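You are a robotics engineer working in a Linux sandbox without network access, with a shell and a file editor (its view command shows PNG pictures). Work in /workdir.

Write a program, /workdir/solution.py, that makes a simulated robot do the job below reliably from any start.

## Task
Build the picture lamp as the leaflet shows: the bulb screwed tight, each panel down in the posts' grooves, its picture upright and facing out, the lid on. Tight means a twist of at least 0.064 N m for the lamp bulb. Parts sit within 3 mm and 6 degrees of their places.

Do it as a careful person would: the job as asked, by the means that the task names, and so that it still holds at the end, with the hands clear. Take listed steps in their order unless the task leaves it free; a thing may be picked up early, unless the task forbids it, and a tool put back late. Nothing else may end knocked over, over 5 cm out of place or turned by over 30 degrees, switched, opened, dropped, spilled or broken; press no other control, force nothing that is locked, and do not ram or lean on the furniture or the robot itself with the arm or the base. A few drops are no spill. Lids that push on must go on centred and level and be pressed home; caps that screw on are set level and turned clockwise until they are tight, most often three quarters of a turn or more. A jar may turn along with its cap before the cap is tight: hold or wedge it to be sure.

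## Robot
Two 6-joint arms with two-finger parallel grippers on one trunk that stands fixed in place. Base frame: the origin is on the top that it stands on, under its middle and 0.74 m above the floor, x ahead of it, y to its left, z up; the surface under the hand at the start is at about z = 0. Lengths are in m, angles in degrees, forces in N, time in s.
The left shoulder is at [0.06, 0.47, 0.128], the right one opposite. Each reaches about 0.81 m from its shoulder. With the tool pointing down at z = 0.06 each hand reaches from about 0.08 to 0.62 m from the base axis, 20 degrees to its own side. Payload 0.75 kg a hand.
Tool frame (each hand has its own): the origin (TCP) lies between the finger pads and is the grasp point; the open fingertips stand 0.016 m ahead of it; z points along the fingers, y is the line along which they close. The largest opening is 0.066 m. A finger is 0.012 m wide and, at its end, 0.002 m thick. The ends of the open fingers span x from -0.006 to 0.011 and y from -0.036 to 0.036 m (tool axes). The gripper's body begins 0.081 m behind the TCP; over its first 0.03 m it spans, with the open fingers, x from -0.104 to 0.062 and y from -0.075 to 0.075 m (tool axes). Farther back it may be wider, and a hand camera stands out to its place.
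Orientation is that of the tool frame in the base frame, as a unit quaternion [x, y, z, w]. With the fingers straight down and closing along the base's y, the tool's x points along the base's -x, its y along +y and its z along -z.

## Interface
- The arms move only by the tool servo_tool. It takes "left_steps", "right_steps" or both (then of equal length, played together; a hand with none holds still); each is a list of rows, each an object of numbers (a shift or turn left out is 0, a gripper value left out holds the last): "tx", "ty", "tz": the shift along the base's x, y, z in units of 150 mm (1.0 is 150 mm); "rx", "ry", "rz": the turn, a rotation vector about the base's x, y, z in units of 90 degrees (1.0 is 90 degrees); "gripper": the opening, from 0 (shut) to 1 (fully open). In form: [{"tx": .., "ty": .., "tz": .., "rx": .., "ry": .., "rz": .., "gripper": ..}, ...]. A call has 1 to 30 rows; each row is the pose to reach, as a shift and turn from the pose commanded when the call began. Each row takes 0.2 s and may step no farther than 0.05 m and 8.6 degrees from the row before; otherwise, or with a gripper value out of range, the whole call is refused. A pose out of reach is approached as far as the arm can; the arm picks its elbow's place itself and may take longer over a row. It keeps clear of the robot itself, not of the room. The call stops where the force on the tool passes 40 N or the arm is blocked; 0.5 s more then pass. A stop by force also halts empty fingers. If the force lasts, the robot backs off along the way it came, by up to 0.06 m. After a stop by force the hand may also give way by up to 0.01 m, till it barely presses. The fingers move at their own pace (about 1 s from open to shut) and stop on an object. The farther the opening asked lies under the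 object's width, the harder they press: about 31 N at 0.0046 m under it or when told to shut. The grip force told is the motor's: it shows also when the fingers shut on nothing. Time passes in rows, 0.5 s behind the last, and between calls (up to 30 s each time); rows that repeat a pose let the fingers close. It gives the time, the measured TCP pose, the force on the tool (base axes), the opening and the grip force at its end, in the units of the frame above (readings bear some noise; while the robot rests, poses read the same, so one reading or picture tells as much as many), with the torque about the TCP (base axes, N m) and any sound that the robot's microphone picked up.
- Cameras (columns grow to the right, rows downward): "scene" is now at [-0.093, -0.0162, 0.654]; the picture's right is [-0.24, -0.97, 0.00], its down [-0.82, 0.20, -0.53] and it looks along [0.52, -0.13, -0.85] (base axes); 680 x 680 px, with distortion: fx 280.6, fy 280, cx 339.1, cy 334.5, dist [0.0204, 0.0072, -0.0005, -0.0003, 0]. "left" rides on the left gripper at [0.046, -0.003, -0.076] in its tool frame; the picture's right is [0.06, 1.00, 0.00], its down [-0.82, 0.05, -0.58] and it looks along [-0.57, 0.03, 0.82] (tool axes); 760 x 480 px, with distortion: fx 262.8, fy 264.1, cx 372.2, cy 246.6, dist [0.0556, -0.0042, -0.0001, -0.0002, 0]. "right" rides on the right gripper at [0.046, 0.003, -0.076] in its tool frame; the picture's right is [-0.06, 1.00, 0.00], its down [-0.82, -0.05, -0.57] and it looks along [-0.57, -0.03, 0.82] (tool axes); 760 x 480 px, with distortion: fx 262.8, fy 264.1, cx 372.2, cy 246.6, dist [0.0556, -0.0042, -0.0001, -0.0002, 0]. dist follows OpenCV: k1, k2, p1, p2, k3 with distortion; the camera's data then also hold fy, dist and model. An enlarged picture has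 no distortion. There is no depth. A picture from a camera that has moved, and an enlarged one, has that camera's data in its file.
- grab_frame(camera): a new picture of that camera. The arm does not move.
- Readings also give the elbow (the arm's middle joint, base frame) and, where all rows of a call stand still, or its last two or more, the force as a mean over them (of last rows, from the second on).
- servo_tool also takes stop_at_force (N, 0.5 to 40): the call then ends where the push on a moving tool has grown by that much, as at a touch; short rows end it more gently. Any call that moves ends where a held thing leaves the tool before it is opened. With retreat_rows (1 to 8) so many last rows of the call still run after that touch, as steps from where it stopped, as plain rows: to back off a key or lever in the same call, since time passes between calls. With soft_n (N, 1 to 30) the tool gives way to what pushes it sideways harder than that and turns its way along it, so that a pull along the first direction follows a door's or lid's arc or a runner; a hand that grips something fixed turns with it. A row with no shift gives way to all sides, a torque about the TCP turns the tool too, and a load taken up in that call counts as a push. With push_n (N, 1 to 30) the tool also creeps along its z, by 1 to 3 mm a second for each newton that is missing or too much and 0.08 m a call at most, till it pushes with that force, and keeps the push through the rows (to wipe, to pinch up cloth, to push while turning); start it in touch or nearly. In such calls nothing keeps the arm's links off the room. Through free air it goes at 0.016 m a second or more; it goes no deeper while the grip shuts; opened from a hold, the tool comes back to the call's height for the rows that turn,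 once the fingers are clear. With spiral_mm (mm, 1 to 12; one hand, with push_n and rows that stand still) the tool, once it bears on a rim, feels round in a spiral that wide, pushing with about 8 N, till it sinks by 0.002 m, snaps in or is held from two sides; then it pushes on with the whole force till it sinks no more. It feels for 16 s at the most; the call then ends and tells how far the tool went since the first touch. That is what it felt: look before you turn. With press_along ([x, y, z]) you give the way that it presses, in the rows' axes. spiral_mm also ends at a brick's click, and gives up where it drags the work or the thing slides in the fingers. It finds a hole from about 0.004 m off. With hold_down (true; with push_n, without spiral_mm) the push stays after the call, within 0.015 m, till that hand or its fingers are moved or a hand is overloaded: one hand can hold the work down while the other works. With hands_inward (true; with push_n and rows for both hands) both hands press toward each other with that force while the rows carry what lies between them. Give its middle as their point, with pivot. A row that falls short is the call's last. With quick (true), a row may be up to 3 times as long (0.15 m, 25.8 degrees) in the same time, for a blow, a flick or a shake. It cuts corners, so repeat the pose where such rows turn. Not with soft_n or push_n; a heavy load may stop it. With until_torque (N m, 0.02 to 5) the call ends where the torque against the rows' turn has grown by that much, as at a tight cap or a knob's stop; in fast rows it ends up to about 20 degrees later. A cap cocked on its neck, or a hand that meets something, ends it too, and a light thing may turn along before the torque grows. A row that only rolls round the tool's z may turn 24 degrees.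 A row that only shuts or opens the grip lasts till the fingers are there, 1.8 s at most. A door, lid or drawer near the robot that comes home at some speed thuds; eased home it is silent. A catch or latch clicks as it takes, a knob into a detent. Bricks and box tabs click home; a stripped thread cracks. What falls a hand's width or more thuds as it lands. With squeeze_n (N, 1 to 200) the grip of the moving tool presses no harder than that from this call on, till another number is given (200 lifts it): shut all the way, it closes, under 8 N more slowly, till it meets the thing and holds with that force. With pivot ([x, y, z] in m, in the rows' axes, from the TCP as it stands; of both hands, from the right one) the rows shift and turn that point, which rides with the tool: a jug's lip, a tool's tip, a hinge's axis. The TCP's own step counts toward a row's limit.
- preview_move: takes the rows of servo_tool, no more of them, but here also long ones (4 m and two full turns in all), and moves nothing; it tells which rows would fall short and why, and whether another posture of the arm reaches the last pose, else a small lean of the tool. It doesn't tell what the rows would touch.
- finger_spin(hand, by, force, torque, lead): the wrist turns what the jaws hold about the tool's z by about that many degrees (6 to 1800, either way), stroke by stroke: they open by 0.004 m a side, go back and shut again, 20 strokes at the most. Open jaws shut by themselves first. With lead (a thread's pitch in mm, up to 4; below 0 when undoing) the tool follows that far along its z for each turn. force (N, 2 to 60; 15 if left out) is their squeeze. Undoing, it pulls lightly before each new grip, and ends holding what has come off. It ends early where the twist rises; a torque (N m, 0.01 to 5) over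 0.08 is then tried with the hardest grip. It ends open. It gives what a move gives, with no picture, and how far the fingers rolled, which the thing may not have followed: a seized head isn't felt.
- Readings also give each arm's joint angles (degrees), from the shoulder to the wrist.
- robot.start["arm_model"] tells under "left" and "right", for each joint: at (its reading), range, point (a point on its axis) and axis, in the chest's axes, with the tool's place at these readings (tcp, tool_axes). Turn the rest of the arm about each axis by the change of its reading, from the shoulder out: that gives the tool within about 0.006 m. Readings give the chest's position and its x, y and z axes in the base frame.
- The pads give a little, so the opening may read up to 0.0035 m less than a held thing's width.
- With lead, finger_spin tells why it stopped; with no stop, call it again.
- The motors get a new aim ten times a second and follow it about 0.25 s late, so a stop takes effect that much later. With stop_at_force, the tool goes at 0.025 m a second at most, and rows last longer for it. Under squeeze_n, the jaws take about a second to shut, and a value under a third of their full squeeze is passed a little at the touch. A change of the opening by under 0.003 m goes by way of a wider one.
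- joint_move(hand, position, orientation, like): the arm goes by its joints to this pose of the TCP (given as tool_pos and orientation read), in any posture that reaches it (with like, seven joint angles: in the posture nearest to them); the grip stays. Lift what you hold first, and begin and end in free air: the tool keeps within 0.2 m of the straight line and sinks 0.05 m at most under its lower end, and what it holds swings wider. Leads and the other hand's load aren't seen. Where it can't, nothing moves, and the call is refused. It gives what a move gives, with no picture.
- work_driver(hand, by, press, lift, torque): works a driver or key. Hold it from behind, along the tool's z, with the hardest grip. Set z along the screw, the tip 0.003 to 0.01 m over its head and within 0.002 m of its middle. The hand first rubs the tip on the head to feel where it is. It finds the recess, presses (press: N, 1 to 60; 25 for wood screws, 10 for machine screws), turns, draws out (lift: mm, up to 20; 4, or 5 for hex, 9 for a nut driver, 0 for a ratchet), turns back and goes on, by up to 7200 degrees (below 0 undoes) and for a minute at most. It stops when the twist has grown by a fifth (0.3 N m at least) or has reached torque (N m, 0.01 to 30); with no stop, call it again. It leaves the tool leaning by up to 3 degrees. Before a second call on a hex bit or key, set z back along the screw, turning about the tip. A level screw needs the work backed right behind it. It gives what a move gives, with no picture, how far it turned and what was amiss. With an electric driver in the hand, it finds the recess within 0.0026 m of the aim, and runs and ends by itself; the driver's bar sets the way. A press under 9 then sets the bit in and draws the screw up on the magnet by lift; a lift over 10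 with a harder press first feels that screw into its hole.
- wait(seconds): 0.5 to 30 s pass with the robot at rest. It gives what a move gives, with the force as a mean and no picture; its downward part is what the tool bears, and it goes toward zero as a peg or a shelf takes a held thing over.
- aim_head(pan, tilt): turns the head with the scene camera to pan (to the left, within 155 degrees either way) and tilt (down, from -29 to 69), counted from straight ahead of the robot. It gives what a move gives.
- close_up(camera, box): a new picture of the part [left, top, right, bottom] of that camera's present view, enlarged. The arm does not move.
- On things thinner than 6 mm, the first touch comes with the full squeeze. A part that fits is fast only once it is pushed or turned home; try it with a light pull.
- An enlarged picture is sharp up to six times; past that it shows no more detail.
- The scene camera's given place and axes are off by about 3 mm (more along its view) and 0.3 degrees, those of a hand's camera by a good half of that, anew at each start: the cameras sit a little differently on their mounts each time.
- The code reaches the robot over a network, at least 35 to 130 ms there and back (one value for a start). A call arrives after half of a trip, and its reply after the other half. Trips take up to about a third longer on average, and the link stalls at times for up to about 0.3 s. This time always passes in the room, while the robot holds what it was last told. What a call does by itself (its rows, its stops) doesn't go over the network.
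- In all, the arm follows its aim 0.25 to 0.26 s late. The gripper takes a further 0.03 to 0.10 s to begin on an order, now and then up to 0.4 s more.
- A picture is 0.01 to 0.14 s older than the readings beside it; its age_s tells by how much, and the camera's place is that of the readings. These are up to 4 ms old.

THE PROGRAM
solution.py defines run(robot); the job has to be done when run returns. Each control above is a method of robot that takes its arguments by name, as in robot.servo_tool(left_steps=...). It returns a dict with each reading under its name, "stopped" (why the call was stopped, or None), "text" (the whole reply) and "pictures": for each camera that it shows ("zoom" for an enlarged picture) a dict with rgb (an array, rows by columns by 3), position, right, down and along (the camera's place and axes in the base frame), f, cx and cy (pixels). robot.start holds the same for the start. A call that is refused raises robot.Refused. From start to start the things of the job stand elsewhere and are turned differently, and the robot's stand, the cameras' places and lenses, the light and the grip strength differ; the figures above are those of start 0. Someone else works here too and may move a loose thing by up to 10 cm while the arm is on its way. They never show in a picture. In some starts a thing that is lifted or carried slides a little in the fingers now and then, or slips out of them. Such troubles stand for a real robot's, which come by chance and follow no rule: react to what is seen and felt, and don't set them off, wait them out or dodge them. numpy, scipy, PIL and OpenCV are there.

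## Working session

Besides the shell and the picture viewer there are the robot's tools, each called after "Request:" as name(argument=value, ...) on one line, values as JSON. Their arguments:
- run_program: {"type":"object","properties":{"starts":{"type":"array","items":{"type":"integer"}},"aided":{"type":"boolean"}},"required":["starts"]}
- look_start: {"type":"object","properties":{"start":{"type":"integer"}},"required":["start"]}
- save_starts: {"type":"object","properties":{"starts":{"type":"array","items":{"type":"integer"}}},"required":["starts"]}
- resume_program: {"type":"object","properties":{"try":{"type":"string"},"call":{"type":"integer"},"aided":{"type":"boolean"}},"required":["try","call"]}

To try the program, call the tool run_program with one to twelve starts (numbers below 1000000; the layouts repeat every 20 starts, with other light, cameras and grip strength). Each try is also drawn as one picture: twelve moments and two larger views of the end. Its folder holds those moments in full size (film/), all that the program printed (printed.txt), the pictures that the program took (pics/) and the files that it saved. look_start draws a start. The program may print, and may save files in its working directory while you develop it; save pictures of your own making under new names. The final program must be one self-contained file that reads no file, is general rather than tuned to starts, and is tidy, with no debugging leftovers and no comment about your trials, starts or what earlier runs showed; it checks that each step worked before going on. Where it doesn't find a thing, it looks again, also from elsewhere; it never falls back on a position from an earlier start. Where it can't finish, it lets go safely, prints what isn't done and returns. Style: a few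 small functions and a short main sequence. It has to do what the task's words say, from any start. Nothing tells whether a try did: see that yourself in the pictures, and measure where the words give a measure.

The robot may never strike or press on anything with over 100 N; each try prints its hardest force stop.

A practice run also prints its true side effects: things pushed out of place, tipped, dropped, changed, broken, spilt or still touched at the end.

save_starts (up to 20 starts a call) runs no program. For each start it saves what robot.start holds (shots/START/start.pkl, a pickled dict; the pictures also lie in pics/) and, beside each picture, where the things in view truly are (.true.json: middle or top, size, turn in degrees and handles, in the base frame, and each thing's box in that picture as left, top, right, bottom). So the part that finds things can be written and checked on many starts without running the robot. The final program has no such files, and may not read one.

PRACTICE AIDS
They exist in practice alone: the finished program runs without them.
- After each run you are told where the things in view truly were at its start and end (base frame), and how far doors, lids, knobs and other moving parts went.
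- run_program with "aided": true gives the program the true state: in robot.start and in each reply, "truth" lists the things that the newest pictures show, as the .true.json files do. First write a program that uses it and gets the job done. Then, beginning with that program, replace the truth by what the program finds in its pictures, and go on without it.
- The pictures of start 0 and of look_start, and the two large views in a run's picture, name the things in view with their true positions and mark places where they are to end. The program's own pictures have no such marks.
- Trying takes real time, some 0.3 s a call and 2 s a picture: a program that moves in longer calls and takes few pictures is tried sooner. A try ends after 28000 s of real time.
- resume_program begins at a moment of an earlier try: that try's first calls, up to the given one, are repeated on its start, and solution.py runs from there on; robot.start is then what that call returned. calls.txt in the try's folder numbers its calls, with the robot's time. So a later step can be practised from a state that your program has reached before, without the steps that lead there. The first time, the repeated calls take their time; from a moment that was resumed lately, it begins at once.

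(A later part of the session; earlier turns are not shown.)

View /workdir/v/a.png

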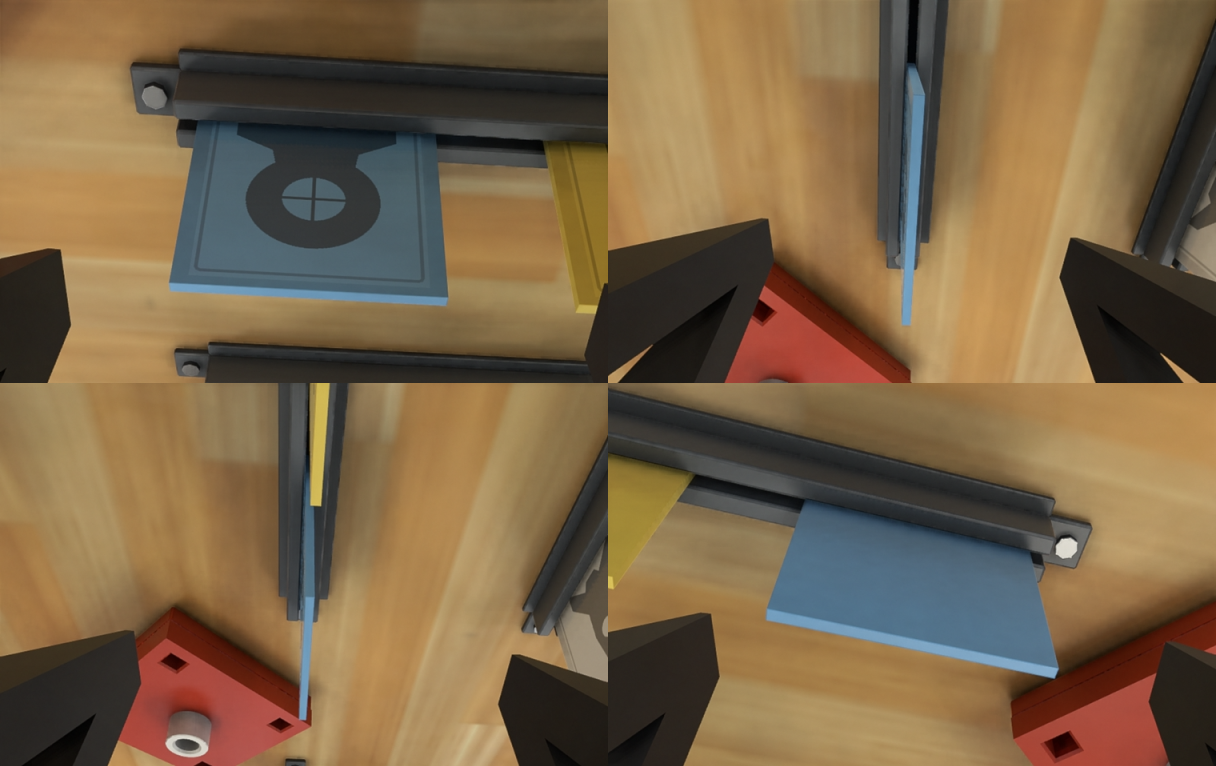

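```bash
cd /workdir && ls -la . src dev && for f in src/*.py; do echo "=== $f"; cat $f; done
```

```text
.:
total 60
drwxr-xr-x 10 agent agent 4096 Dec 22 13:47 .
drwxr-xr-x 22 root  root  4096 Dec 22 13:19 ..
drwxr-xr-x  2 agent agent 4096 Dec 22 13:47 __pycache__
drwxr-xr-x  3 agent agent 4096 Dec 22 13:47 dev
-rw-r--r--  1 agent agent  611 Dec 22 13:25 mont.py
drwxr-xr-x  2 agent agent 4096 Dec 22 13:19 pics
drwxr-xr-x 11 agent agent 4096 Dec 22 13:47 runs
drwxr-xr-x 22 agent agent 4096 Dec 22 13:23 shots
-rw-r--r--  1 agent agent 1881 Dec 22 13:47 solution.py
drwxr-xr-x  2 agent agent 4096 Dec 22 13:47 src
drwxr-xr-x  3 agent agent 4096 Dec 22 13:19 start0
-rw-r--r--  1 agent agent  989 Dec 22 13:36 t.py
-rw-r--r--  1 agent agent 2001 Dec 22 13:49 t2.py
-rw-r--r--  1 agent agent  747 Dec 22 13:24 tab.py
drwxr-xr-x  2 agent agent 4096 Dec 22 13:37 v

dev:
total 32
drwxr-xr-x  3 agent agent 4096 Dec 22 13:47 .
drwxr-xr-x 10 agent agent 4096 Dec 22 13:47 ..
drwxr-xr-x  2 agent agent 4096 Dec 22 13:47 __pycache__
-rw-r--r--  1 agent agent  844 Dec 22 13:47 ex.py
-rw-r--r--  1 agent agent 1147 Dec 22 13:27 kin.py
-rw-r--r--  1 agent agent 2392 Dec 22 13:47 ld.py
-rw-r--r--  1 agent agent 1541 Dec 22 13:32 rl.py
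-rw-r--r--  1 agent agent 3321 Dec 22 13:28 x.py

src:
total 44
drwxr-xr-x  2 agent agent 4096 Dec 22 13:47 .
drwxr-xr-x 10 agent agent 4096 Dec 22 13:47 ..
-rw-r--r--  1 agent agent 2165 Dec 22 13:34 a_geom.py
-rw-r--r--  1 agent agent 3286 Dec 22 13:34 b_shape.py
-rw-r--r--  1 agent agent  498 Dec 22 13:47 c_kit.py
-rw-r--r--  1 agent agent 9032 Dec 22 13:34 d_view.py
-rw-r--r--  1 agent agent 9692 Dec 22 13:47 e_arm.py
=== src/a_geom.py
"""Builds the picture lamp: the bulb, four posts, four picture panels and the lid.

Every part is found by fitting its outline to the pictures. The same fits tell where the hands truly
are and how a part sits in the fingers, so each part is lined up by sight and checked afterwards.
Poses are 4 x 4 matrices in the robot's base frame; lengths are in m and angles in radians.
"""
import collections
import itertools

import cv2
import numpy as np
from scipy.spatial import ConvexHull
from scipy.spatial.transform import Rotation

MM, DEG = 0.001, np.pi / 180
QUARTER = np.pi / 2


class Trouble(Exception):
    """A step did not work."""


# ---------------------------------------------------------------- poses

def shift(x=0.0, y=0.0, z=0.0):
    pose = np.eye(4)
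    pose[:3, 3] = x, y, z
    return pose


def turn(x=0.0, y=0.0, z=0.0):
    pose = np.eye(4)
    pose[:3, :3] = cv2.Rodrigues(np.array([x, y, z], float))[0]
    return pose


def inverse(pose):
    return np.linalg.inv(pose)


def motion(six):
    """The pose made of a shift and a rotation vector."""
    return shift(*six[:3]) @ turn(*six[3:])


def about(frame, six):
    """The motion six, given in the frame's axes and about its origin, as one in the base frame."""
    return frame @ motion(six) @ inverse(frame)


def six_of(pose):
    return np.r_[pose[:3, 3], Rotation.from_matrix(pose[:3, :3]).as_rotvec()]


def offset(goal, pose):
    """The shift and rotation vector, in base axes, that lead from pose to goal."""
    return np.r_[goal[:3, 3] - pose[:3, 3], six_of(goal @ inverse(pose))[3:]]


def carry(pose, points):
    return np.asarray(points) @ pose[:3, :3].T + pose[:3, 3]


def length(vectors):
    return np.linalg.norm(vectors, axis=-1)


def yaw_of(pose):
    return np.arctan2(pose[1, 0], pose[0, 0])


def tilt_of(pose):
    return np.arccos(np.clip(pose[2, 2], -1, 1))


def wrap(angle, period=2 * np.pi):
    return (angle + period / 2) % period - period / 2


def spread(mm, degrees):
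    """The covariance of a pose that is uncertain by so much along and about each axis."""
    return np.diag(np.r_[np.ones(3) * mm * MM, np.ones(3) * degrees * DEG] ** 2 + 1e-14)


=== src/b_shape.py
# ---------------------------------------------------------------- shapes (given in mm)

def block(xs, ys, zs):
    return np.array(list(itertools.product(xs, ys, zs)), float)


def ring(radius, z, sides=32):
    angles = np.arange(sides) * 2 * np.pi / sides
    return np.c_[radius * np.cos(angles), radius * np.sin(angles), np.full(sides, z)]


def square(half, z, x=0.0, y=0.0):
    return np.array([[x + a * half, y + b * half, z] for a, b in ((1, 1), (-1, 1), (-1, -1), (1, -1))])


def lathe(*profile):
    return np.vstack([ring(radius, z) for radius, z in profile])


class Shape:
    """Convex pieces, each given by its corners, and closed lines (points, normal) drawn on them."""

    def __init__(self, pieces, lines=()):
        self.pieces = [np.array(piece) * MM for piece in pieces]
        self.corners = np.vstack(self.pieces)
        self.planes, edges = [], []
        for piece in self.pieces:
            hull = ConvexHull(piece)
            self.planes.append(np.unique(hull.equations.round(7), axis=0))
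            normals = hull.equations[:, :3]
            for face, corner in np.ndindex(hull.neighbors.shape):
                other = hull.neighbors[face, corner]
                if other > face and normals[face] @ normals[other] < 0.99999:
                    edges.append([*piece[np.delete(hull.simplices[face], corner)], normals[face], normals[other]])
        self.sharp = [edge[2] @ edge[3] < 0.5 for edge in edges]
        for points, normal in lines:
            edges += [[a * MM, b * MM, normal, normal] for a, b in zip(points, np.roll(points, 1, axis=0))]
        self.sharp = np.r_[self.sharp, np.ones(len(edges) - len(self.sharp))] > 0
        self.edges = np.array(edges, float)

    def outline(self, eye, step):
        """Points on the edges that show from the eye, and the edges' directions."""
        start, end, first, second = self.edges.transpose(1, 0, 2)
        faces = [((eye - start) * normal).sum(1) > 0 for normal in (first, second)]
        shown = (faces[0] ^ faces[1]) | (faces[0] & self.sharp)
        start, way = start[shown], (end - start)[shown]
        sizes = length(way)
        ends = np.cumsum(sizes)
        marks = np.arange(step / 2, sizes.sum(), step)
        edge = np.searchsorted(ends, marks)
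        along = (way / sizes[:, None])[edge]
        return start[edge] + along * (marks - (ends - sizes)[edge])[:, None], along

    def hides(self, eye, points, margin):
        """Which points lie in or behind the shape, grown by the margin."""
        hidden = np.zeros(len(points), bool)
        for planes in self.planes:
            slope = (points - eye) @ planes[:, :3].T + 1e-12
            cut = (margin - planes[:, 3] - planes[:, :3] @ eye) / slope
            hidden |= np.where(slope < 0, cut, 0).max(1, initial=0) < np.where(slope > 0, cut, 1).min(1, initial=1)
        return hidden


class Body:
    """A shape at a pose. Where it hides other things, it is taken to be larger by its margin."""

    def __init__(self, name, shape, pose, margin=0.7 * MM):
        self.name, self.shape, self.pose, self.margin = name, shape, pose, margin

    def at(self, pose):
        return Body(self.name, self.shape, pose, self.margin)

    def corners(self):
        return carry(self.pose, self.shape.corners)


=== src/c_kit.py
UP = (0, 0, 1)
DECK, PITCH = 25.5, 40
BASE = Shape([block((-54, 54), (-54, 54), (0, DECK)), lathe((13, DECK), (13, 44))],
             [(square(6.33, DECK, x, y), UP) for x, y, _ in square(PITCH, 0)] + [(ring(8.83, 44), UP)])
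FINGER = Shape([np.vstack([block((-0.9, 8.3), (0, 0.6), (17,)), block((-13.5, 32.3), (0,), (-58,)),
                           block((-10, 24.8), (25,), (-58,))])],
               [(np.array([[4.6, 0, -6.6], [1.2, 0, -24], [4.6, 0, -6.6], [9.3, 0, -24]]), (0, -1, 0))])


=== src/d_view.py
# ---------------------------------------------------------------- fitting shapes to pictures

EDGE_WEIGHT = 0.3  # of one edge point, per square pixel
Fit = collections.namedtuple("Fit", "move six knowledge found points")


def camera_pose(picture):
    pose = shift(*picture["position"])
    pose[:3, :3] = Rotation.from_matrix(np.c_[picture["right"], picture["down"], picture["along"]]).as_matrix()
    return pose


class View:
    """A picture without distortion, with the pose of its camera."""

    def __init__(self, picture):
        self.pose = camera_pose(picture)
        self.focal = np.array([picture["f"], picture.get("fy", picture["f"])])
        self.centre = np.array([picture["cx"], picture["cy"]])
        self.rgb = np.ascontiguousarray(picture["rgb"], np.uint8)
        if picture.get("dist") is not None:
            lens = np.array([[self.focal[0], 0, self.centre[0]], [0, self.focal[1], self.centre[1]], [0, 0, 1]])
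            self.rgb = cv2.undistort(self.rgb, lens, np.array(picture["dist"], float))
        self.size = np.array(self.rgb.shape[1::-1])
        self.tones = np.log(cv2.GaussianBlur(self.rgb.astype(np.float32), (0, 0), 0.8) + 40)

    def project(self, points):
        local = carry(inverse(self.pose), points)
        return local[..., :2] / np.maximum(local[..., 2:], 0.005) * self.focal + self.centre

    def on_level(self, pixels, z):
        """Where the pixels' rays meet the level z."""
        flat = (np.atleast_2d(pixels) - self.centre) / self.focal
        rays = np.c_[flat, np.ones(len(flat))] @ self.pose[:3, :3].T
        return self.pose[:3, 3] + rays * (z - self.pose[2, 3]) / np.minimum(rays[:, 2:], -1e-6)

    def holds(self, pixels, border=3):
        return ((pixels > border) & (pixels < self.size - 1 - border)).all(-1)

    def shows(self, points, bodies, own=None):
        """Which points are in the picture and not behind one of the bodies."""
        seen = self.holds(self.project(points))
        for body in bodies:
            local = inverse(body.pose)
            margin = -0.05 * MM if body is own else body.margin
            seen[seen] = ~body.shape.hides(carry(local, self.pose[:3, 3]), carry(local, points[seen]), margin)
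        return seen

    def outline(self, bodies, others=(), step=1.2 * MM):
        """The visible points on the bodies' edges, and the edges' normals in the picture."""
        found = []
        for body in bodies:
            points, along = body.shape.outline(carry(inverse(body.pose), self.pose[:3, 3]), step)
            pair = carry(body.pose, np.stack([points, points + along * 0.1 * MM], 1))
            found.append(pair[self.shows(pair[:, 0], [*bodies, *others], body)])
        pairs = np.vstack(found)
        way = np.diff(self.project(pairs), axis=1)[:, 0]
        return pairs[:, 0], np.c_[-way[:, 1], way[:, 0]] / (length(way)[:, None] + 1e-12)

    def edge_maps(self, scale, pad):
        """For each of 12 directions, how clearly an edge runs across it, in a picture shrunk by scale."""
        small = cv2.resize(self.tones, None, fx=1 / scale, fy=1 / scale, interpolation=cv2.INTER_AREA)
        across, down = (cv2.Sobel(small, cv2.CV_32F, *order) / 4 for order in ((1, 0), (0, 1)))
        total = np.sqrt((across ** 2 + down ** 2).sum(2)) + 1e-6
        maps = []
        for angle in np.arange(12) * np.pi / 12:
            share = length(across * float(np.cos(angle)) + down * float(np.sin(angle))) / total
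            maps.append(cv2.GaussianBlur(share ** 12 * total ** 2 / (total ** 2 + 0.15 ** 2), (0, 0), 0.8))
        return np.pad(maps, ((0, 0), (pad, pad), (pad, pad)), constant_values=0.1)

    def search(self, choices, others, reach, grain):
        """Slides each choice of bodies over the picture; gives (score, choice, shift in pixels), best first."""
        per_metre = self.focal[0] / length(choices[0][0].corners().mean(0) - self.pose[:3, 3])
        scale = max(1.0, grain * per_metre)
        pad = int(np.ceil(reach * per_metre / scale))
        maps, results = self.edge_maps(scale, pad + 1), []
        for index, bodies in enumerate(choices):
            points, normals = self.outline(bodies, others, max(2 * grain, 1.2 * MM))
            pixels = np.rint((self.project(points) + 0.5) / scale + 0.5).astype(int)
            ways = np.rint(np.arctan2(normals[:, 1], normals[:, 0]) * 12 / np.pi).astype(int) % 12
            score = np.zeros((2 * pad + 1, 2 * pad + 1), np.float32)
            for way, (u, v) in zip(ways, pixels):
                score += maps[way, v:v + 2 * pad + 1, u:u + 2 * pad + 1]
            _, best, _, place = cv2.minMaxLoc(score)
            results.append((best / (len(points) + 10), index, (np.array(place) - pad) * scale))
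        return sorted(results, key=lambda result: -result[0]), scale

    def edges_near(self, pixels, normals, width):
        """How far along its normal the likeliest edge lies from each pixel, and how clear it is."""
        steps = np.arange(-np.ceil(2.5 * width) - 2, np.ceil(2.5 * width) + 2.1, 0.5)
        grid = pixels[:, None] + normals[:, None] * steps[:, None]
        along = (normals[:, ::-1] * [1, -1])[:, None]
        profile = sum(cv2.remap(self.tones, (grid + side * along).astype(np.float32), None, cv2.INTER_CUBIC,
                                borderMode=cv2.BORDER_REPLICATE) for side in (-3, -1.5, 0, 1.5, 3)) / 5
        slope = length(profile[:, 2:] - profile[:, :-2])
        before, here, after = slope[:, :-2], slope[:, 1:-1], slope[:, 2:]
        places = steps[2:-2] + 0.25 * (before - after) / np.minimum(before - 2 * here + after, -1e-9)
        clear = np.where((here > before) & (here >= after), here ** 2 / (here ** 2 + 0.03 ** 2), 0)
        best = np.arange(len(pixels)), (clear * here ** 0.3 * np.exp(-0.5 * (steps[2:-2] / width) ** 2)).argmax(1)
        return np.where(clear[best] > 0, places[best], 0), clear[best]

    def slopes(self, points, frame):
        """How the points' pixels change with a small motion of the frame that carries them."""
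        steps = [frame @ motion(1e-5 * axis) @ inverse(frame) for axis in np.eye(6)]
        return np.stack([self.project(carry(step, points)) - self.project(points) for step in steps], -1) / 1e-5

    def slid(self, bodies, frame, doubt, six, slide):
        """The likeliest motion, from six on, that shifts the bodies' picture by slide pixels."""
        middle = np.mean([body.corners().mean(0) for body in bodies], axis=0)
        aim = self.project(carry(about(frame, six), middle)) + slide
        for _ in range(3):
            point = carry(about(frame, six), middle)
            slopes = self.slopes(point, frame @ shift(*six[:3]))
            six = six + doubt @ slopes.T @ inverse(slopes @ doubt @ slopes.T) @ (aim - self.project(point))
        return six

    def refine(self, bodies, others, frame, doubt, six, width):
        """Moves the bodies together, from six on, till their edges lie on those of the picture."""
        prior = inverse(doubt)
        for near in np.geomspace(max(width, 1.5), 1.5, 8).tolist() + [1.5] * 2:
            move = about(frame, six)
            points, normals = self.outline([body.at(move @ body.pose) for body in bodies], others)
            if len(points) < 15:
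                return Fit(np.eye(4), np.zeros(6), np.zeros((6, 6)), 0.0, 0)
            miss, clear = self.edges_near(self.project(points), normals, near)
            weight = clear / (1 + (miss / near) ** 2 / (0.25 if near < 2 else 1)) ** 2 * EDGE_WEIGHT
            slopes = np.einsum("na,nak->nk", normals, self.slopes(points, frame @ shift(*six[:3])))
            knowledge, pull = slopes.T * weight @ slopes, prior * (near / 1.5) ** 2
            six = six + np.linalg.solve(knowledge + pull, slopes.T @ (weight * miss) - pull @ six)
        found = np.sum(clear * np.exp(-0.5 * miss ** 2)) / (len(points) + 5)
        return Fit(about(frame, six), six, knowledge, found, len(points))

    def fit(self, bodies, others, frame, doubt, reach, grain=0.8 * MM, tries=12):
        """Finds the bodies within reach of their poses; the motion and its doubt are in the frame's axes."""
        guesses = np.random.default_rng(0).multivariate_normal(np.zeros(6), doubt, tries // 2)
        guesses = np.vstack([np.zeros(6), guesses, -guesses])
        guesses = [self.slid(bodies, frame, doubt, six, self.slide_back(bodies, frame, six)) for six in guesses]
        choices = [[body.at(about(frame, six) @ body.pose) for body in bodies] for six in guesses]
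        ranking, scale = self.search(choices, others, reach, grain)
        starts = [self.slid(bodies, frame, doubt, guesses[index], slide) for _, index, slide in ranking[:3]]
        fits = [self.refine(bodies, others, frame, doubt, six, wide * scale) for six in starts for wide in (1, 2.5)]
        return max(fits, key=lambda fit: fit.found)

    def slide_back(self, bodies, frame, six):
        middle = np.mean([body.corners().mean(0) for body in bodies], axis=0)
        return self.project(middle) - self.project(carry(about(frame, six), middle))


=== src/e_arm.py
# ---------------------------------------------------------------- the arms

UPPER_ARM, FOREARM, HAND = np.array([0.05955, 0, 0.3]), 0.3, 0.1997
WIDEST = 0.066
DOWN = turn(y=np.pi)
WAIST, SHOULDER, WRIST, ROLL = 0, 1, 4, 5
ROW_KEYS = ("tx", "ty", "tz", "rx", "ry", "rz")
ROW_UNITS = np.array([0.15] * 3 + [QUARTER] * 3)
LOCAL_ERROR = spread(1.2, 0.25)


def close_up(robot, camera, view, points, border):
    """An enlarged picture of the points, as they would show in the view."""
    pixels = view.project(points)
    low = np.clip(pixels.min(0) - border, 0, view.size - 40)
    high = np.clip(pixels.max(0) + border, low + 40, view.size)
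    return View(robot.close_up(camera=camera, box=[int(edge) for edge in (*low, *high)])["pictures"]["zoom"])


class Arm:
    """One arm: its kinematics, the lag of its soft joints, and how far its readings are from the truth."""

    def __init__(self, robot, side):
        self.robot, self.side = robot, side
        model = robot.start["arm_model"][side]
        self.shoulder = np.add(model["point"][1], robot.start["chest position"]).round(3)
        self.limits = np.radians(model["range"])[[0, 1, 3, 4, 5, 6]]
        self.home = shift(0.26, 0.77 * self.shoulder[1], 0.3) @ DOWN
        # Offsets of the six joints, an error of the arm's stand and a last error that holds only nearby.
        self.errors, self.doubt = np.zeros(18), np.zeros((18, 18))
        self.doubt[:6, :6] = np.diag(np.radians([1.3, 0.8, 0.8, 2.5, 2, 2.5]) ** 2)
        self.doubt[6:12, 6:12], self.doubt[12:, 12:] = spread(3, [0.15, 0.15, 0.4]), LOCAL_ERROR
        self.joints, self.aim, self.held, self.way = None, None, None, np.zeros(6)
        self.read(robot.start)
        self.lens = View(robot.start["pictures"][side])
        self.mount = inverse(self.forward(self.joints)) @ self.lens.pose
        fit = self.lens.fit(self.fingers(), [], self.lens.pose, spread(2, 0.1), 6 * MM, tries=40)
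        self.mount = inverse(self.pose()) @ inverse(fit.move) @ self.lens.pose

    def forward(self, joints):
        waist, shoulder, elbow, twist, wrist, roll = joints
        return (shift(*self.shoulder) @ turn(z=waist) @ turn(y=shoulder) @ shift(*UPPER_ARM)
                @ turn(y=elbow - QUARTER) @ shift(FOREARM) @ turn(twist) @ turn(y=wrist) @ turn(roll)
                @ shift(HAND) @ turn(y=QUARTER))

    def backward(self, pose):
        """The joint angles at which the tool reads as this pose; not numbers if it is out of reach."""
        x, y, z = pose[:3, 3] - HAND * pose[:3, 2] - self.shoulder
        upper, span, bend = length(UPPER_ARM), length([x, y, z]), np.arctan2(UPPER_ARM[0], UPPER_ARM[2])
        if not 0.05 < span < upper + FOREARM:
            return np.full(6, np.nan)
        waist = np.arctan2(y, x)
        elbow = np.arccos((span ** 2 - upper ** 2 - FOREARM ** 2) / (2 * upper * FOREARM)) + bend
        shoulder = np.arccos(z / span) - np.arccos((span ** 2 + upper ** 2 - FOREARM ** 2) / (2 * span * upper)) - bend
        rest = inverse(turn(z=waist) @ turn(y=shoulder + elbow - QUARTER)) @ pose @ turn(y=-QUARTER)
        return np.array([waist, shoulder, elbow, np.arctan2(rest[1, 0], -rest[2, 0]),
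                         np.arccos(np.clip(rest[0, 0], -1, 1)), np.arctan2(rest[0, 1], rest[0, 2])])

    def pose(self, joints=None, errors=None):
        """Where the tool truly is at these readings."""
        joints = self.joints if joints is None else joints
        errors = self.errors if errors is None else errors
        return motion(errors[6:12]) @ self.forward(joints + errors[:6]) @ motion(errors[12:])

    def joints_for(self, pose):
        errors = self.errors
        return self.backward(inverse(motion(errors[6:12])) @ pose @ inverse(motion(errors[12:]))) - errors[:6]

    def room(self, joints):
        """The angle left to the nearest joint limit, a stretched elbow or a straight wrist."""
        if np.isnan(joints).any():
            return -1.0
        return min(*(joints - self.limits[:, 0]), *(self.limits[:, 1] - joints),
                   joints[2] - 27 * DEG, joints[WRIST] - 12 * DEG, 110 * DEG - abs(joints[3]))

    @staticmethod
    def lag(joints):
        """How far each joint sags under the arm's weight, and how far friction keeps it behind."""
        lever = length(UPPER_ARM) * np.sin(joints[1] + 0.196) + FOREARM * np.sin(joints[1] + joints[2])
        return (np.radians([0, 3.35 * lever - 0.25, 0.43, 0, 0, 0]),
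                np.radians([0.15, 1.8 * lever + 0.33, 0.48, 0.18, 0.2, 0.2]))

    def read(self, reply):
        pose = shift(*reply[self.side + "_tool_pos"])
        pose[:3, :3] = Rotation.from_quat(reply[self.side + "_orientation"]).as_matrix()
        joints = self.backward(pose)
        if self.joints is not None:
            keep = np.r_[np.ones(12), np.full(6, np.exp(-length(joints - self.joints) / 2))]
            self.errors, self.doubt = self.errors * keep, self.doubt * np.outer(keep, keep)
            self.doubt[12:, 12:] += LOCAL_ERROR * (1.01 - keep[-1] ** 2)
        self.joints, self.gap, self.reply = joints, reply[self.side + "_finger_gap"], reply
        return reply

    def restate(self, joints):
        """Goes to these joint angles by an absolute order, after which the commanded pose is known."""
        self.aim, self.way = joints - self.lag(joints)[0], np.zeros(6)
        pose = self.forward(self.aim)
        self.read(self.robot.joint_move(hand=self.side, position=pose[:3, 3].tolist(),
                                        orientation=Rotation.from_matrix(pose[:3, :3]).as_quat().tolist()))

    def send(self, aims, gap=None, **options):
        """Plays rows of commanded joint angles."""
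        for first in range(0, len(aims), 30):
            batch, start = aims[first:first + 30], self.forward(self.aim)
            rows = [dict(zip(ROW_KEYS, (offset(self.forward(aim), start) / ROW_UNITS).tolist())) for aim in batch]
            if gap is not None:
                rows[0]["gripper"] = float(min(gap / WIDEST, 1))
            reply = self.read(self.robot.servo_tool(**{self.side + "_steps": rows}, **options))
            self.aim = batch[-1]
            if reply["stopped"]:
                self.aim = self.joints - self.lag(self.joints)[0]
                raise Trouble(f"the {self.side} arm was stopped: {reply['stopped']}")

    def follow(self, path, gap=None, rest=True):
        """Leads each joint along the path by its lag; at rest, no joint is left straining against friction."""
        aims, last = [], self.joints
        for joints in path:
            sag, friction = self.lag(joints)
            self.way = np.clip(self.way + (joints - last) / (0.15 * DEG), -1, 1)
            aims.append(joints - sag + friction * self.way)
            last = joints
        if rest:
            aims += [aims[-1]] * 2 + [last - sag]
            self.way = np.zeros(6)
        self.send(aims, gap)

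    def line(self, goal, step, start=None):
        """Joint angles along the straight way to the goal."""
        start = self.pose() if start is None else start
        way = offset(goal, start)
        count = int(max(length(way[:3]) / step, length(way[3:]) / (5 * DEG))) + 1
        path = [self.joints_for(shift(*way[:3] * part) @ about(shift(*start[:3, 3]), np.r_[0, 0, 0, way[3:] * part]) @ start)
                for part in np.arange(1, count + 1) / count]
        if min(map(self.room, path)) < -4 * DEG:
            raise Trouble(f"the {self.side} arm does not reach there")
        return path

    def swing(self, start, end):
        """Joint angles from start to end, evenly and with a soft beginning and end."""
        poses = [self.forward(start + (end - start) * part) for part in np.linspace(0, 1, 9)]
        ways = np.array([offset(b, a) for a, b in zip(poses, poses[1:])])
        count = int(8 * max(length(ways[:, :3]).max() / 0.03, length(ways[:, 3:]).max() / (7 * DEG))) + 1
        parts = np.cumsum([0.4] + [1] * count + [0.4])
        return [start + (end - start) * part for part in parts / parts[-1]]

    def move(self, goal, step=0.012, gap=None):
        self.follow(self.line(goal, step), gap)

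    def grip(self, gap, **options):
        self.send([self.aim] * 2, gap, **options)

    def fingers(self, pose=None, gap=None):
        pose, gap = self.pose() if pose is None else pose, self.gap if gap is None else gap
        return [Body("finger", FINGER, pose @ np.diag([1, side, 1, 1]) @ shift(y=gap / 2), 1.5 * MM) for side in (1, -1)]

    def pose_doubt(self):
        """How the true pose hangs on the errors, and its covariance, in the tool's axes."""
        back = inverse(self.pose())
        slopes = np.array([six_of(back @ self.pose(errors=self.errors + 1e-5 * axis)) for axis in np.eye(18)]).T / 1e-5
        return slopes, slopes @ self.doubt @ slopes.T

    def look(self, points, border=12):
        """An enlarged picture of the points from this hand's camera."""
        self.lens.pose = self.pose() @ self.mount
        view = close_up(self.robot, self.side, self.lens, points, border)
        view.pose = self.lens.pose
        return view

    def learn(self, view, fit):
        """Takes in a fit of things whose poses are known: their seeming motion is the hand's error."""
        slopes, doubt = self.pose_doubt()
        gain = self.doubt @ slopes.T @ inverse(doubt)
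        self.errors = self.errors + gain @ six_of(inverse(motion(fit.six)))
        self.doubt = self.doubt - gain @ (doubt - inverse(inverse(doubt) + fit.knowledge)) @ gain.T
        view.pose = inverse(fit.move) @ view.pose
        self.errors[12:] = six_of(motion(self.errors[12:]) @ inverse(self.pose() @ self.mount @ inverse(self.mount)) @ view.pose @ inverse(self.mount))
```

```bash
cd /workdir && for f in dev/ld.py dev/ex.py dev/x.py dev/rl.py t2.py mont.py solution.py; do echo "=== $f"; cat $f; done
```

```text
=== dev/ld.py
import sys,glob; sys.path.insert(0,'/workdir/dev'); sys.path.insert(0,'/workdir')
from rl import *
from mont import mont
for _f in sorted(glob.glob('/workdir/src/*.py')): exec(compile(open(_f).read(),_f,'exec'))
np.set_printoptions(precision=2,suppress=True,linewidth=200)
U=np.r_[[1e3]*3,[1/DEG]*3]
def draw(v,bodies,others=(),col=(0,255,0),im=None,k=1):
    if im is None: im=cv2.resize(v.rgb[:,:,::-1],None,fx=k,fy=k,interpolation=cv2.INTER_CUBIC)
    P,N=v.outline(bodies,others)
    for p in (v.project(P)+.5)*k-.5: cv2.circle(im,tuple(np.rint(p*16).astype(int)),10,col,-1,cv2.LINE_AA,4)
    return im
def pose_of(o,h):
    T=shift(*o[h+'_tool_pos']); T[:3,:3]=Rotation.from_quat(o[h+'_orientation']).as_matrix(); return T
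def shots(d):
    """(call no, camera, picture, last reading) for each picture of a run"""
    L=readlog(d); F=[f for f in sorted(glob.glob(d+'/pics/*.png'),key=lambda f:int(f.split('/')[-1].split('_')[0])) if not f.split('/')[-1].startswith('000_')]; out=[]; last=L[0][3]
    for i,n,kw,o,dt in L[1:]:
        if 'left_tool_pos' in o: last=o
        for c in o['pictures']: out.append((i,kw.get('camera',c),last))
    F=F[len(F)-len(out):]
    return [(i,c,f,o) for (i,c,o),f in zip(out,F)]
def tune(make,par,steps,data,rounds=2,doubt=spread(5,3)):
    """data: list of [view,[poses],others]; line scans on each parameter with refits of the pose"""
    def ev(p,keep=False):
        sh=make(**p); r=[]
        for D in data:
            v,ps,ot=D[:3]; f=v.refine([Body('x',sh,q) for q in ps],ot,ps[0],D[3] if len(D)>3 else doubt,np.zeros(6),2.0); r.append(f.found)
            if keep: D[1]=[f.move@q for q in ps]
        return np.mean(r)
    for rd in range(rounds):
        for k,st in steps.items():
            xs=par[k]+st*np.arange(-2,3)/(1+rd*.7); ys=np.array([ev({**par,k:x}) for x in xs]); i=ys.argmax()
            par[k]=float(xs[i]+((xs[1]-xs[0])*.5*(ys[i-1]-ys[i+1])/(ys[i-1]-2*ys[i]+ys[i+1]-1e-12) if 0<i<4 else 0))
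            sc=ev(par,True)
        print({k:round(v,2) for k,v in par.items()},round(sc,3),flush=True)
    return par
def loadviews(d):
    out=[]
    for k in pickle.load(open(d+'/views.pkl','rb')):
        v=View(dict(position=k['pose'][:3,3],right=k['pose'][:3,0],down=k['pose'][:3,1],along=k['pose'][:3,2],f=k['focal'][0],fy=k['focal'][1],cx=k['centre'][0],cy=k['centre'][1],rgb=k['rgb'])); v.k=k; out.append(v)
    return out
=== dev/ex.py
# shared by exploration runs: loads src and the logging wrapper
import sys; sys.path.insert(0,'/workdir/dev')
from ld import *
from x import Log,truth
VIEWS=[]
def keep(tag,v,**k):
    VIEWS.append(dict(tag=tag,rgb=v.rgb,pose=v.pose,focal=v.focal,centre=v.centre,**k)); pickle.dump(VIEWS,open('views.pkl','wb'))
def tpose(t): return shift(*t['centre'][:2],t['foot_top_z'][0])@turn(z=t['yaw']*DEG)
def goto(a,T,gap=None): a.follow(a.swing(a.joints,a.joints_for(T)),gap)
def locate(a,bodies,tries=12,reach=.01,border=12,tag='',pts=None,others=()):
    v=a.look(np.vstack([b.corners() for b in bodies]) if pts is None else pts,border)
    f=v.fit(bodies,a.fingers()+list(others),a.pose(),a.pose_doubt()[1],reach,.8*MM if reach<.015 else 2*MM,tries); a.learn(v,f)
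    print(tag,a.side,'found %.2f'%f.found,f.six*U,'off',a.errors[:6]/DEG); return v
=== dev/x.py
# development helpers for exploration runs
import numpy as np, pickle, os, time
from scipy.spatial.transform import Rotation as Rot
np.set_printoptions(precision=4,suppress=True,linewidth=200)
class Log:
    def __init__(s,robot):
        s.r=robot; s.start=robot.start; s.Refused=robot.Refused; s.f=open('log.pkl','wb'); s.n=0
        s.put('start',{},robot.start,0)
    def put(s,name,kw,o,dt):
        o=dict(o); o['pictures']={c:{k:v for k,v in p.items() if k!='rgb'} for c,p in o.get('pictures',{}).items()}
        pickle.dump((s.n,name,kw,o,dt),s.f); s.f.flush()
    def __getattr__(s,name):
        def f(**kw):
            t=time.time(); o=getattr(s.r,name)(**kw); s.n+=1; s.put(name,kw,o,time.time()-t); return o
        return f
def down(yaw,pitch=0,roll=0):
    return Rot.from_euler('z',yaw,degrees=True).as_matrix()@np.diag([-1.,1,-1])@Rot.from_euler('yx',[pitch,roll],degrees=True).as_matrix()
class X:
    def __init__(s,robot):
        s.r=Log(robot); s.o=robot.start
        s.cmd={h:s.pose(h) for h in('left','right')}
    def pose(s,h): return np.array(s.o[h+'_tool_pos']),Rot.from_quat(s.o[h+'_orientation']).as_matrix()
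    def rel(s,h,d,rv=(0,0,0),g=None,step=.03,hold=0,n=None,**kw):
        d=np.array(d,float); rv=np.array(rv,float)
        N=n or max(1,int(np.ceil(max(np.linalg.norm(d)/step,np.degrees(np.linalg.norm(rv))/8))))
        if N>30-hold:
            s.rel(h,d/2,rv/2,g,step,0,**kw); return s.rel(h,d/2,rv/2,g,step,hold,**kw)
        rows=[]
        for i in list(range(1,N+1))+[N]*hold:
            a=d*i/N/.15; b=rv*i/N/(np.pi/2)
            r=dict(tx=a[0],ty=a[1],tz=a[2],rx=b[0],ry=b[1],rz=b[2])
            if g is not None: r['gripper']=g
            rows.append({k:float(v) for k,v in r.items()})
        s.o=s.r.servo_tool(**{h+'_steps':rows},**kw)
        p,R=s.cmd[h]; s.cmd[h]=(p+d,Rot.from_rotvec(rv).as_matrix()@R)
        if s.o['stopped']: print('STOP',s.o['stopped'])
        return s.o
    def go(s,h,p,R=None,**kw):
        p0,R0=s.cmd[h]
        if R is None: R=R0
        return s.rel(h,np.array(p)-p0,Rot.from_matrix(R@R0.T).as_rotvec(),**kw)
    def show(s,h,tag=''):
        p,R=s.pose(h); c,C=s.cmd[h]
        print(s.r.n,tag,'t',s.o['clock'],'p',p,'err',np.round((p-c)*1e3,1),np.round(np.degrees(Rot.from_matrix(R@C.T).as_rotvec()),2),'F',s.o[h+'_force'],'T',s.o[h+'_torque'],'gap',s.o[h+'_finger_gap'],s.o[h+'_finger_force'],'q',s.o[h+'_joint angles'])
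def proj(c,P):
    d=np.atleast_2d(P)-c['position']; z=d@c['along']
    return np.c_[c['cx']+c['f']*(d@c['right'])/z,c['cy']+c['f']*(d@c['down'])/z]
def handcam(x,h):
    s=x.r.start; p0=np.array(s[h+'_tool_pos']); R0=Rot.from_quat(s[h+'_orientation']).as_matrix(); p,R=x.pose(h)
    c=dict(s['pictures'][h]); A=R@R0.T
    for k in('right','down','along'): c[k]=A@c[k]
    c['position']=p+A@(c['position']-p0); return c
def zoom(x,h,ctr,half,m=15):
    c=handcam(x,h) if h!='scene' else x.r.start['pictures']['scene']
    P=np.array(ctr)+np.array([[a,b,d] for a in(-1,1) for b in(-1,1) for d in(-1,1)])*half
    u=proj(c,P); H,W=c['rgb'].shape[:2]
    lo=np.maximum(u.min(0)-m,0); hi=np.minimum(u.max(0)+m,[W,H])
    try: return x.r.close_up(camera=h,box=[int(v) for v in (*lo,*hi)])
    except x.r.Refused as e: print('refused',e)
def truth(o,name): return [t for t in o['truth'] if name in t['name']]
=== dev/rl.py
import pickle,json,cv2,numpy as np,glob
def readlog(d):
    f=open(d+'/log.pkl','rb'); L=[]
    while True:
        try: L.append(pickle.load(f))
        except EOFError: return L
def pic(path):
    p=json.load(open(path[:-4]+'.json'))
    for k in('position','right','down','along','dist'):
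        if k in p: p[k]=np.array(p[k],float)
    p['rgb']=cv2.imread(path)[:,:,::-1].copy(); return p
def plot(series,out,cols=3,w=520,h=300):
    # series: list of (title,[(x,y),...])
    ims=[]; C=[(200,0,0),(0,0,220),(0,150,0),(160,0,160),(0,140,200),(80,80,80)]
    for t,S in series:
        im=np.full((h,w,3),255,np.uint8); X=np.concatenate([np.ravel(s[0]) for s in S]); Y=np.concatenate([np.ravel(s[1]) for s in S])
        x0,x1,y0,y1=X.min(),X.max()+1e-9,Y.min(),Y.max()+1e-9
        f=lambda x,y:np.c_[50+(np.array(x)-x0)/(x1-x0)*(w-60),h-25-(np.array(y)-y0)/(y1-y0)*(h-50)].astype(np.int32)
        for v in np.linspace(y0,y1,5):
            a=f([x0,x1],[v,v]); cv2.line(im,a[0],a[1],(220,220,220)); cv2.putText(im,'%.2f'%v,(0,a[0][1]+4),0,.4,0)
        for v in np.linspace(x0,x1,5):
            a=f([v,v],[y0,y1]); cv2.line(im,a[0],a[1],(220,220,220)); cv2.putText(im,'%.2f'%v,(a[0][0]-35,h-8),0,.4,0)
        for i,s in enumerate(S):
            a=f(s[0],s[1])
            if len(s)<3: cv2.polylines(im,[a],False,C[i%6],1,cv2.LINE_AA)
            for p in a: cv2.circle(im,p,2,C[i%6],-1)
        cv2.putText(im,t,(60,15),0,.5,0); ims.append(im)
    import sys; sys.path.insert(0,'/workdir'); from mont import mont; mont(ims,cols,out)
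=== t2.py
import sys; sys.path.insert(0,'dev')
from ld import *
V=loadviews('runs/008_start0')
def bevelled(half,b,zs): return np.vstack([block((-half+b,half-b),(-half,half),zs),block((-half,half),(-half+b,half-b),zs)])
def post(h,b,g,w1,w2,t1,t2,top):
    mouth=np.array([[-8,t1,top],[g,t1,top],[g,t2,top],[-8,t2,top]]); groove=np.array([[-8,w1,14],[-8,w1,93],[-8,w2,93],[-8,w2,14]])
    return Shape([bevelled(h,b,(14,top))],[(mouth,UP),(mouth[:,[1,0,2]],UP),(groove,(-1,0,0)),(groove[:,[1,0,2]],(0,-1,0))])
def bulb(r0,z0,z1,R,z2,r3,z3,r4,z4,r5,zc):
    return Shape([lathe((r0-1,0),(r0,1.5),(r0,z0)),lathe((r0,z0),(R,z1),(R,z2),(r3,z3),(r4,z4),(r5,65))])
def lid(h,z0,zp,R,b,top):
    return Shape([block((-h,h),(-h,h),(0,z0)),lathe((R,zp),(R,top-b),(R-b,top))])
def holder(h,z): return Shape([block((-h,h),(-h,h),(-2,z))])
ims=[]
def go(make,par,steps,idx,others=lambda T:[],poses=None):
    sh=make(**par); data=[]
    for i in idx:
        v=V[i]
        for T in poses or [v.k['T']]:
            db=spread([5,5,.5],[.3,.3,1]); f=v.fit([Body('x',sh,T)],others(T),T,db,.01)
            if f.points>100: data.append([v,[f.move@T],others(f.move@T),spread([5,5,.05],[.1,.1,1])]); print(i,round(f.found,2),f.six*U)
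    tune(make,par,steps,data,rounds=3); sh=make(**par)
    for i in idx[-1:]:
        im=None
        for D in data:
            if D[0] is V[i]: im=draw(D[0],[Body('x',sh,D[1][0])],D[2],im=im)
        ims.append(im)
H=holder(14,19)
PP=dict(h=8,b=.4,g=-3.2,w1=0,w2=4,t1=-.7,t2=4.7,top=95.8)
go(post,PP,dict(h=.1,b=.15,g=.3,w1=.2,w2=.2,t1=.2,t2=.2),[2,3,12,13,11],lambda T:[Body('h',H,T)],[V[i].k['T'] for i in(1,2,3,4)])
go(holder,dict(h=14,z=19),dict(h=.7,z=1.5),[2,11,13],lambda T:[Body('h',post(**PP),T)],[V[i].k['T'] for i in(1,2,3,4)])
go(bulb,dict(r0=6.8,z0=16,z1=21,R=12.1,z2=53,r3=10.5,z3=58.5,r4=7,z4=63,r5=2.5,zc=30),dict(r0=.2,z1=1,R=.15,z2=1,r3=.3,r4=.4,r5=.5),[10,12,14,15])
go(lid,dict(h=53,z0=12,zp=24,R=9,b=1.5,top=42),dict(z0=1,zp=1,R=.3,b=.4),[9,16,17])
mont(ims,2,'v/a.png')
=== mont.py
import sys,cv2,numpy as np
def mont(ims,cols,out,scale=1.0):
    ims=[cv2.imread(i) if isinstance(i,str) else i for i in ims]
    if scale!=1: ims=[cv2.resize(i,None,fx=scale,fy=scale,interpolation=cv2.INTER_AREA if scale<1 else cv2.INTER_CUBIC) for i in ims]
    h=max(i.shape[0] for i in ims);w=max(i.shape[1] for i in ims)
    r=(len(ims)+cols-1)//cols
    M=np.zeros((r*h,cols*w,3),np.uint8)
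    for k,i in enumerate(ims): M[k//cols*h:k//cols*h+i.shape[0],k%cols*w:k%cols*w+i.shape[1]]=i
    cv2.imwrite(out,M)
if __name__=='__main__':
    mont(sys.argv[4:],int(sys.argv[2]),sys.argv[1],float(sys.argv[3]))
=== solution.py
import sys; sys.path.insert(0,'/workdir/dev')
from ex import *
def run(robot):
    r=Log(robot); A={h:Arm(r,h) for h in('left','right')}
    for a in A.values(): a.restate(a.joints_for(a.home))
    o=r.grab_frame(camera='scene'); sv=View(o['pictures']['scene'])
    base=Body('base',BASE,tpose(truth(o,'lamp base')[0]))
    for t in o['truth']:
        if any(w in t['name'] for w in('lamp','post','panel')):
            keep('scene '+t['name'],close_up(r,'scene',sv,np.array([t['centre']]),40),T=tpose(t))
    a=A['right']; B=base.pose[:3,3]
    for yaw,z in((0,.15),(90,.17),(160,.13),(40,.13)):
        goto(a,shift(B[0],B[1],z)@turn(z=yaw*DEG)@shift(-.02)@DOWN); locate(a,[base],40 if yaw==0 else 12,.04 if yaw==0 else .012,35 if yaw==0 else 12)
    def aimat(P,yaw,tilt,dist):
        # the camera looks at P from a distance, with the tool tilted
        T=turn(z=yaw*DEG)@DOWN@turn(y=-tilt*DEG); d=np.array([-.3,0,.954])
        return shift(*(P-carry(T,a.mount[:3,3]+d*dist)))@T
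    def tour(name,i,views,size):
        t=truth(o,name)[i]; P=np.array(t['centre'])
        for yaw,tilt,dist in views:
            T=aimat(P,yaw,tilt,dist); print(name,T[:3,3],a.room(a.joints_for(T))/DEG)
            if a.room(a.joints_for(T))<0 or T[2,3]<.13: continue
            goto(a,T); print(offset(a.pose(),T)*U); keep(name,a.look(P+block(*[(-s,s) for s in size])),T=tpose(t))
    tour('post',2,[(0,0,.165),(90,-17,.16),(60,25,.24),(150,25,.24)],[.012,.012,.05])
    tour('bulb',0,[(0,0,.19),(60,30,.28)],[.015,.015,.035])
    tour('lid',0,[(0,0,.2),(60,30,.3)],[.06,.06,.02])
    goto(a,a.home); a=A['left']
    for yaw,z in((0,.15),(-90,.16)):
        goto(a,shift(B[0],B[1],z)@turn(z=yaw*DEG)@shift(-.02)@DOWN); locate(a,[base],40 if yaw==0 else 12,.04 if yaw==0 else .012,35 if yaw==0 else 12)
    tour('blue',0,[(0,20,.24),(-90,0,.175),(-90,25,.25),(-170,10,.2)],[.015,.05,.045])
```

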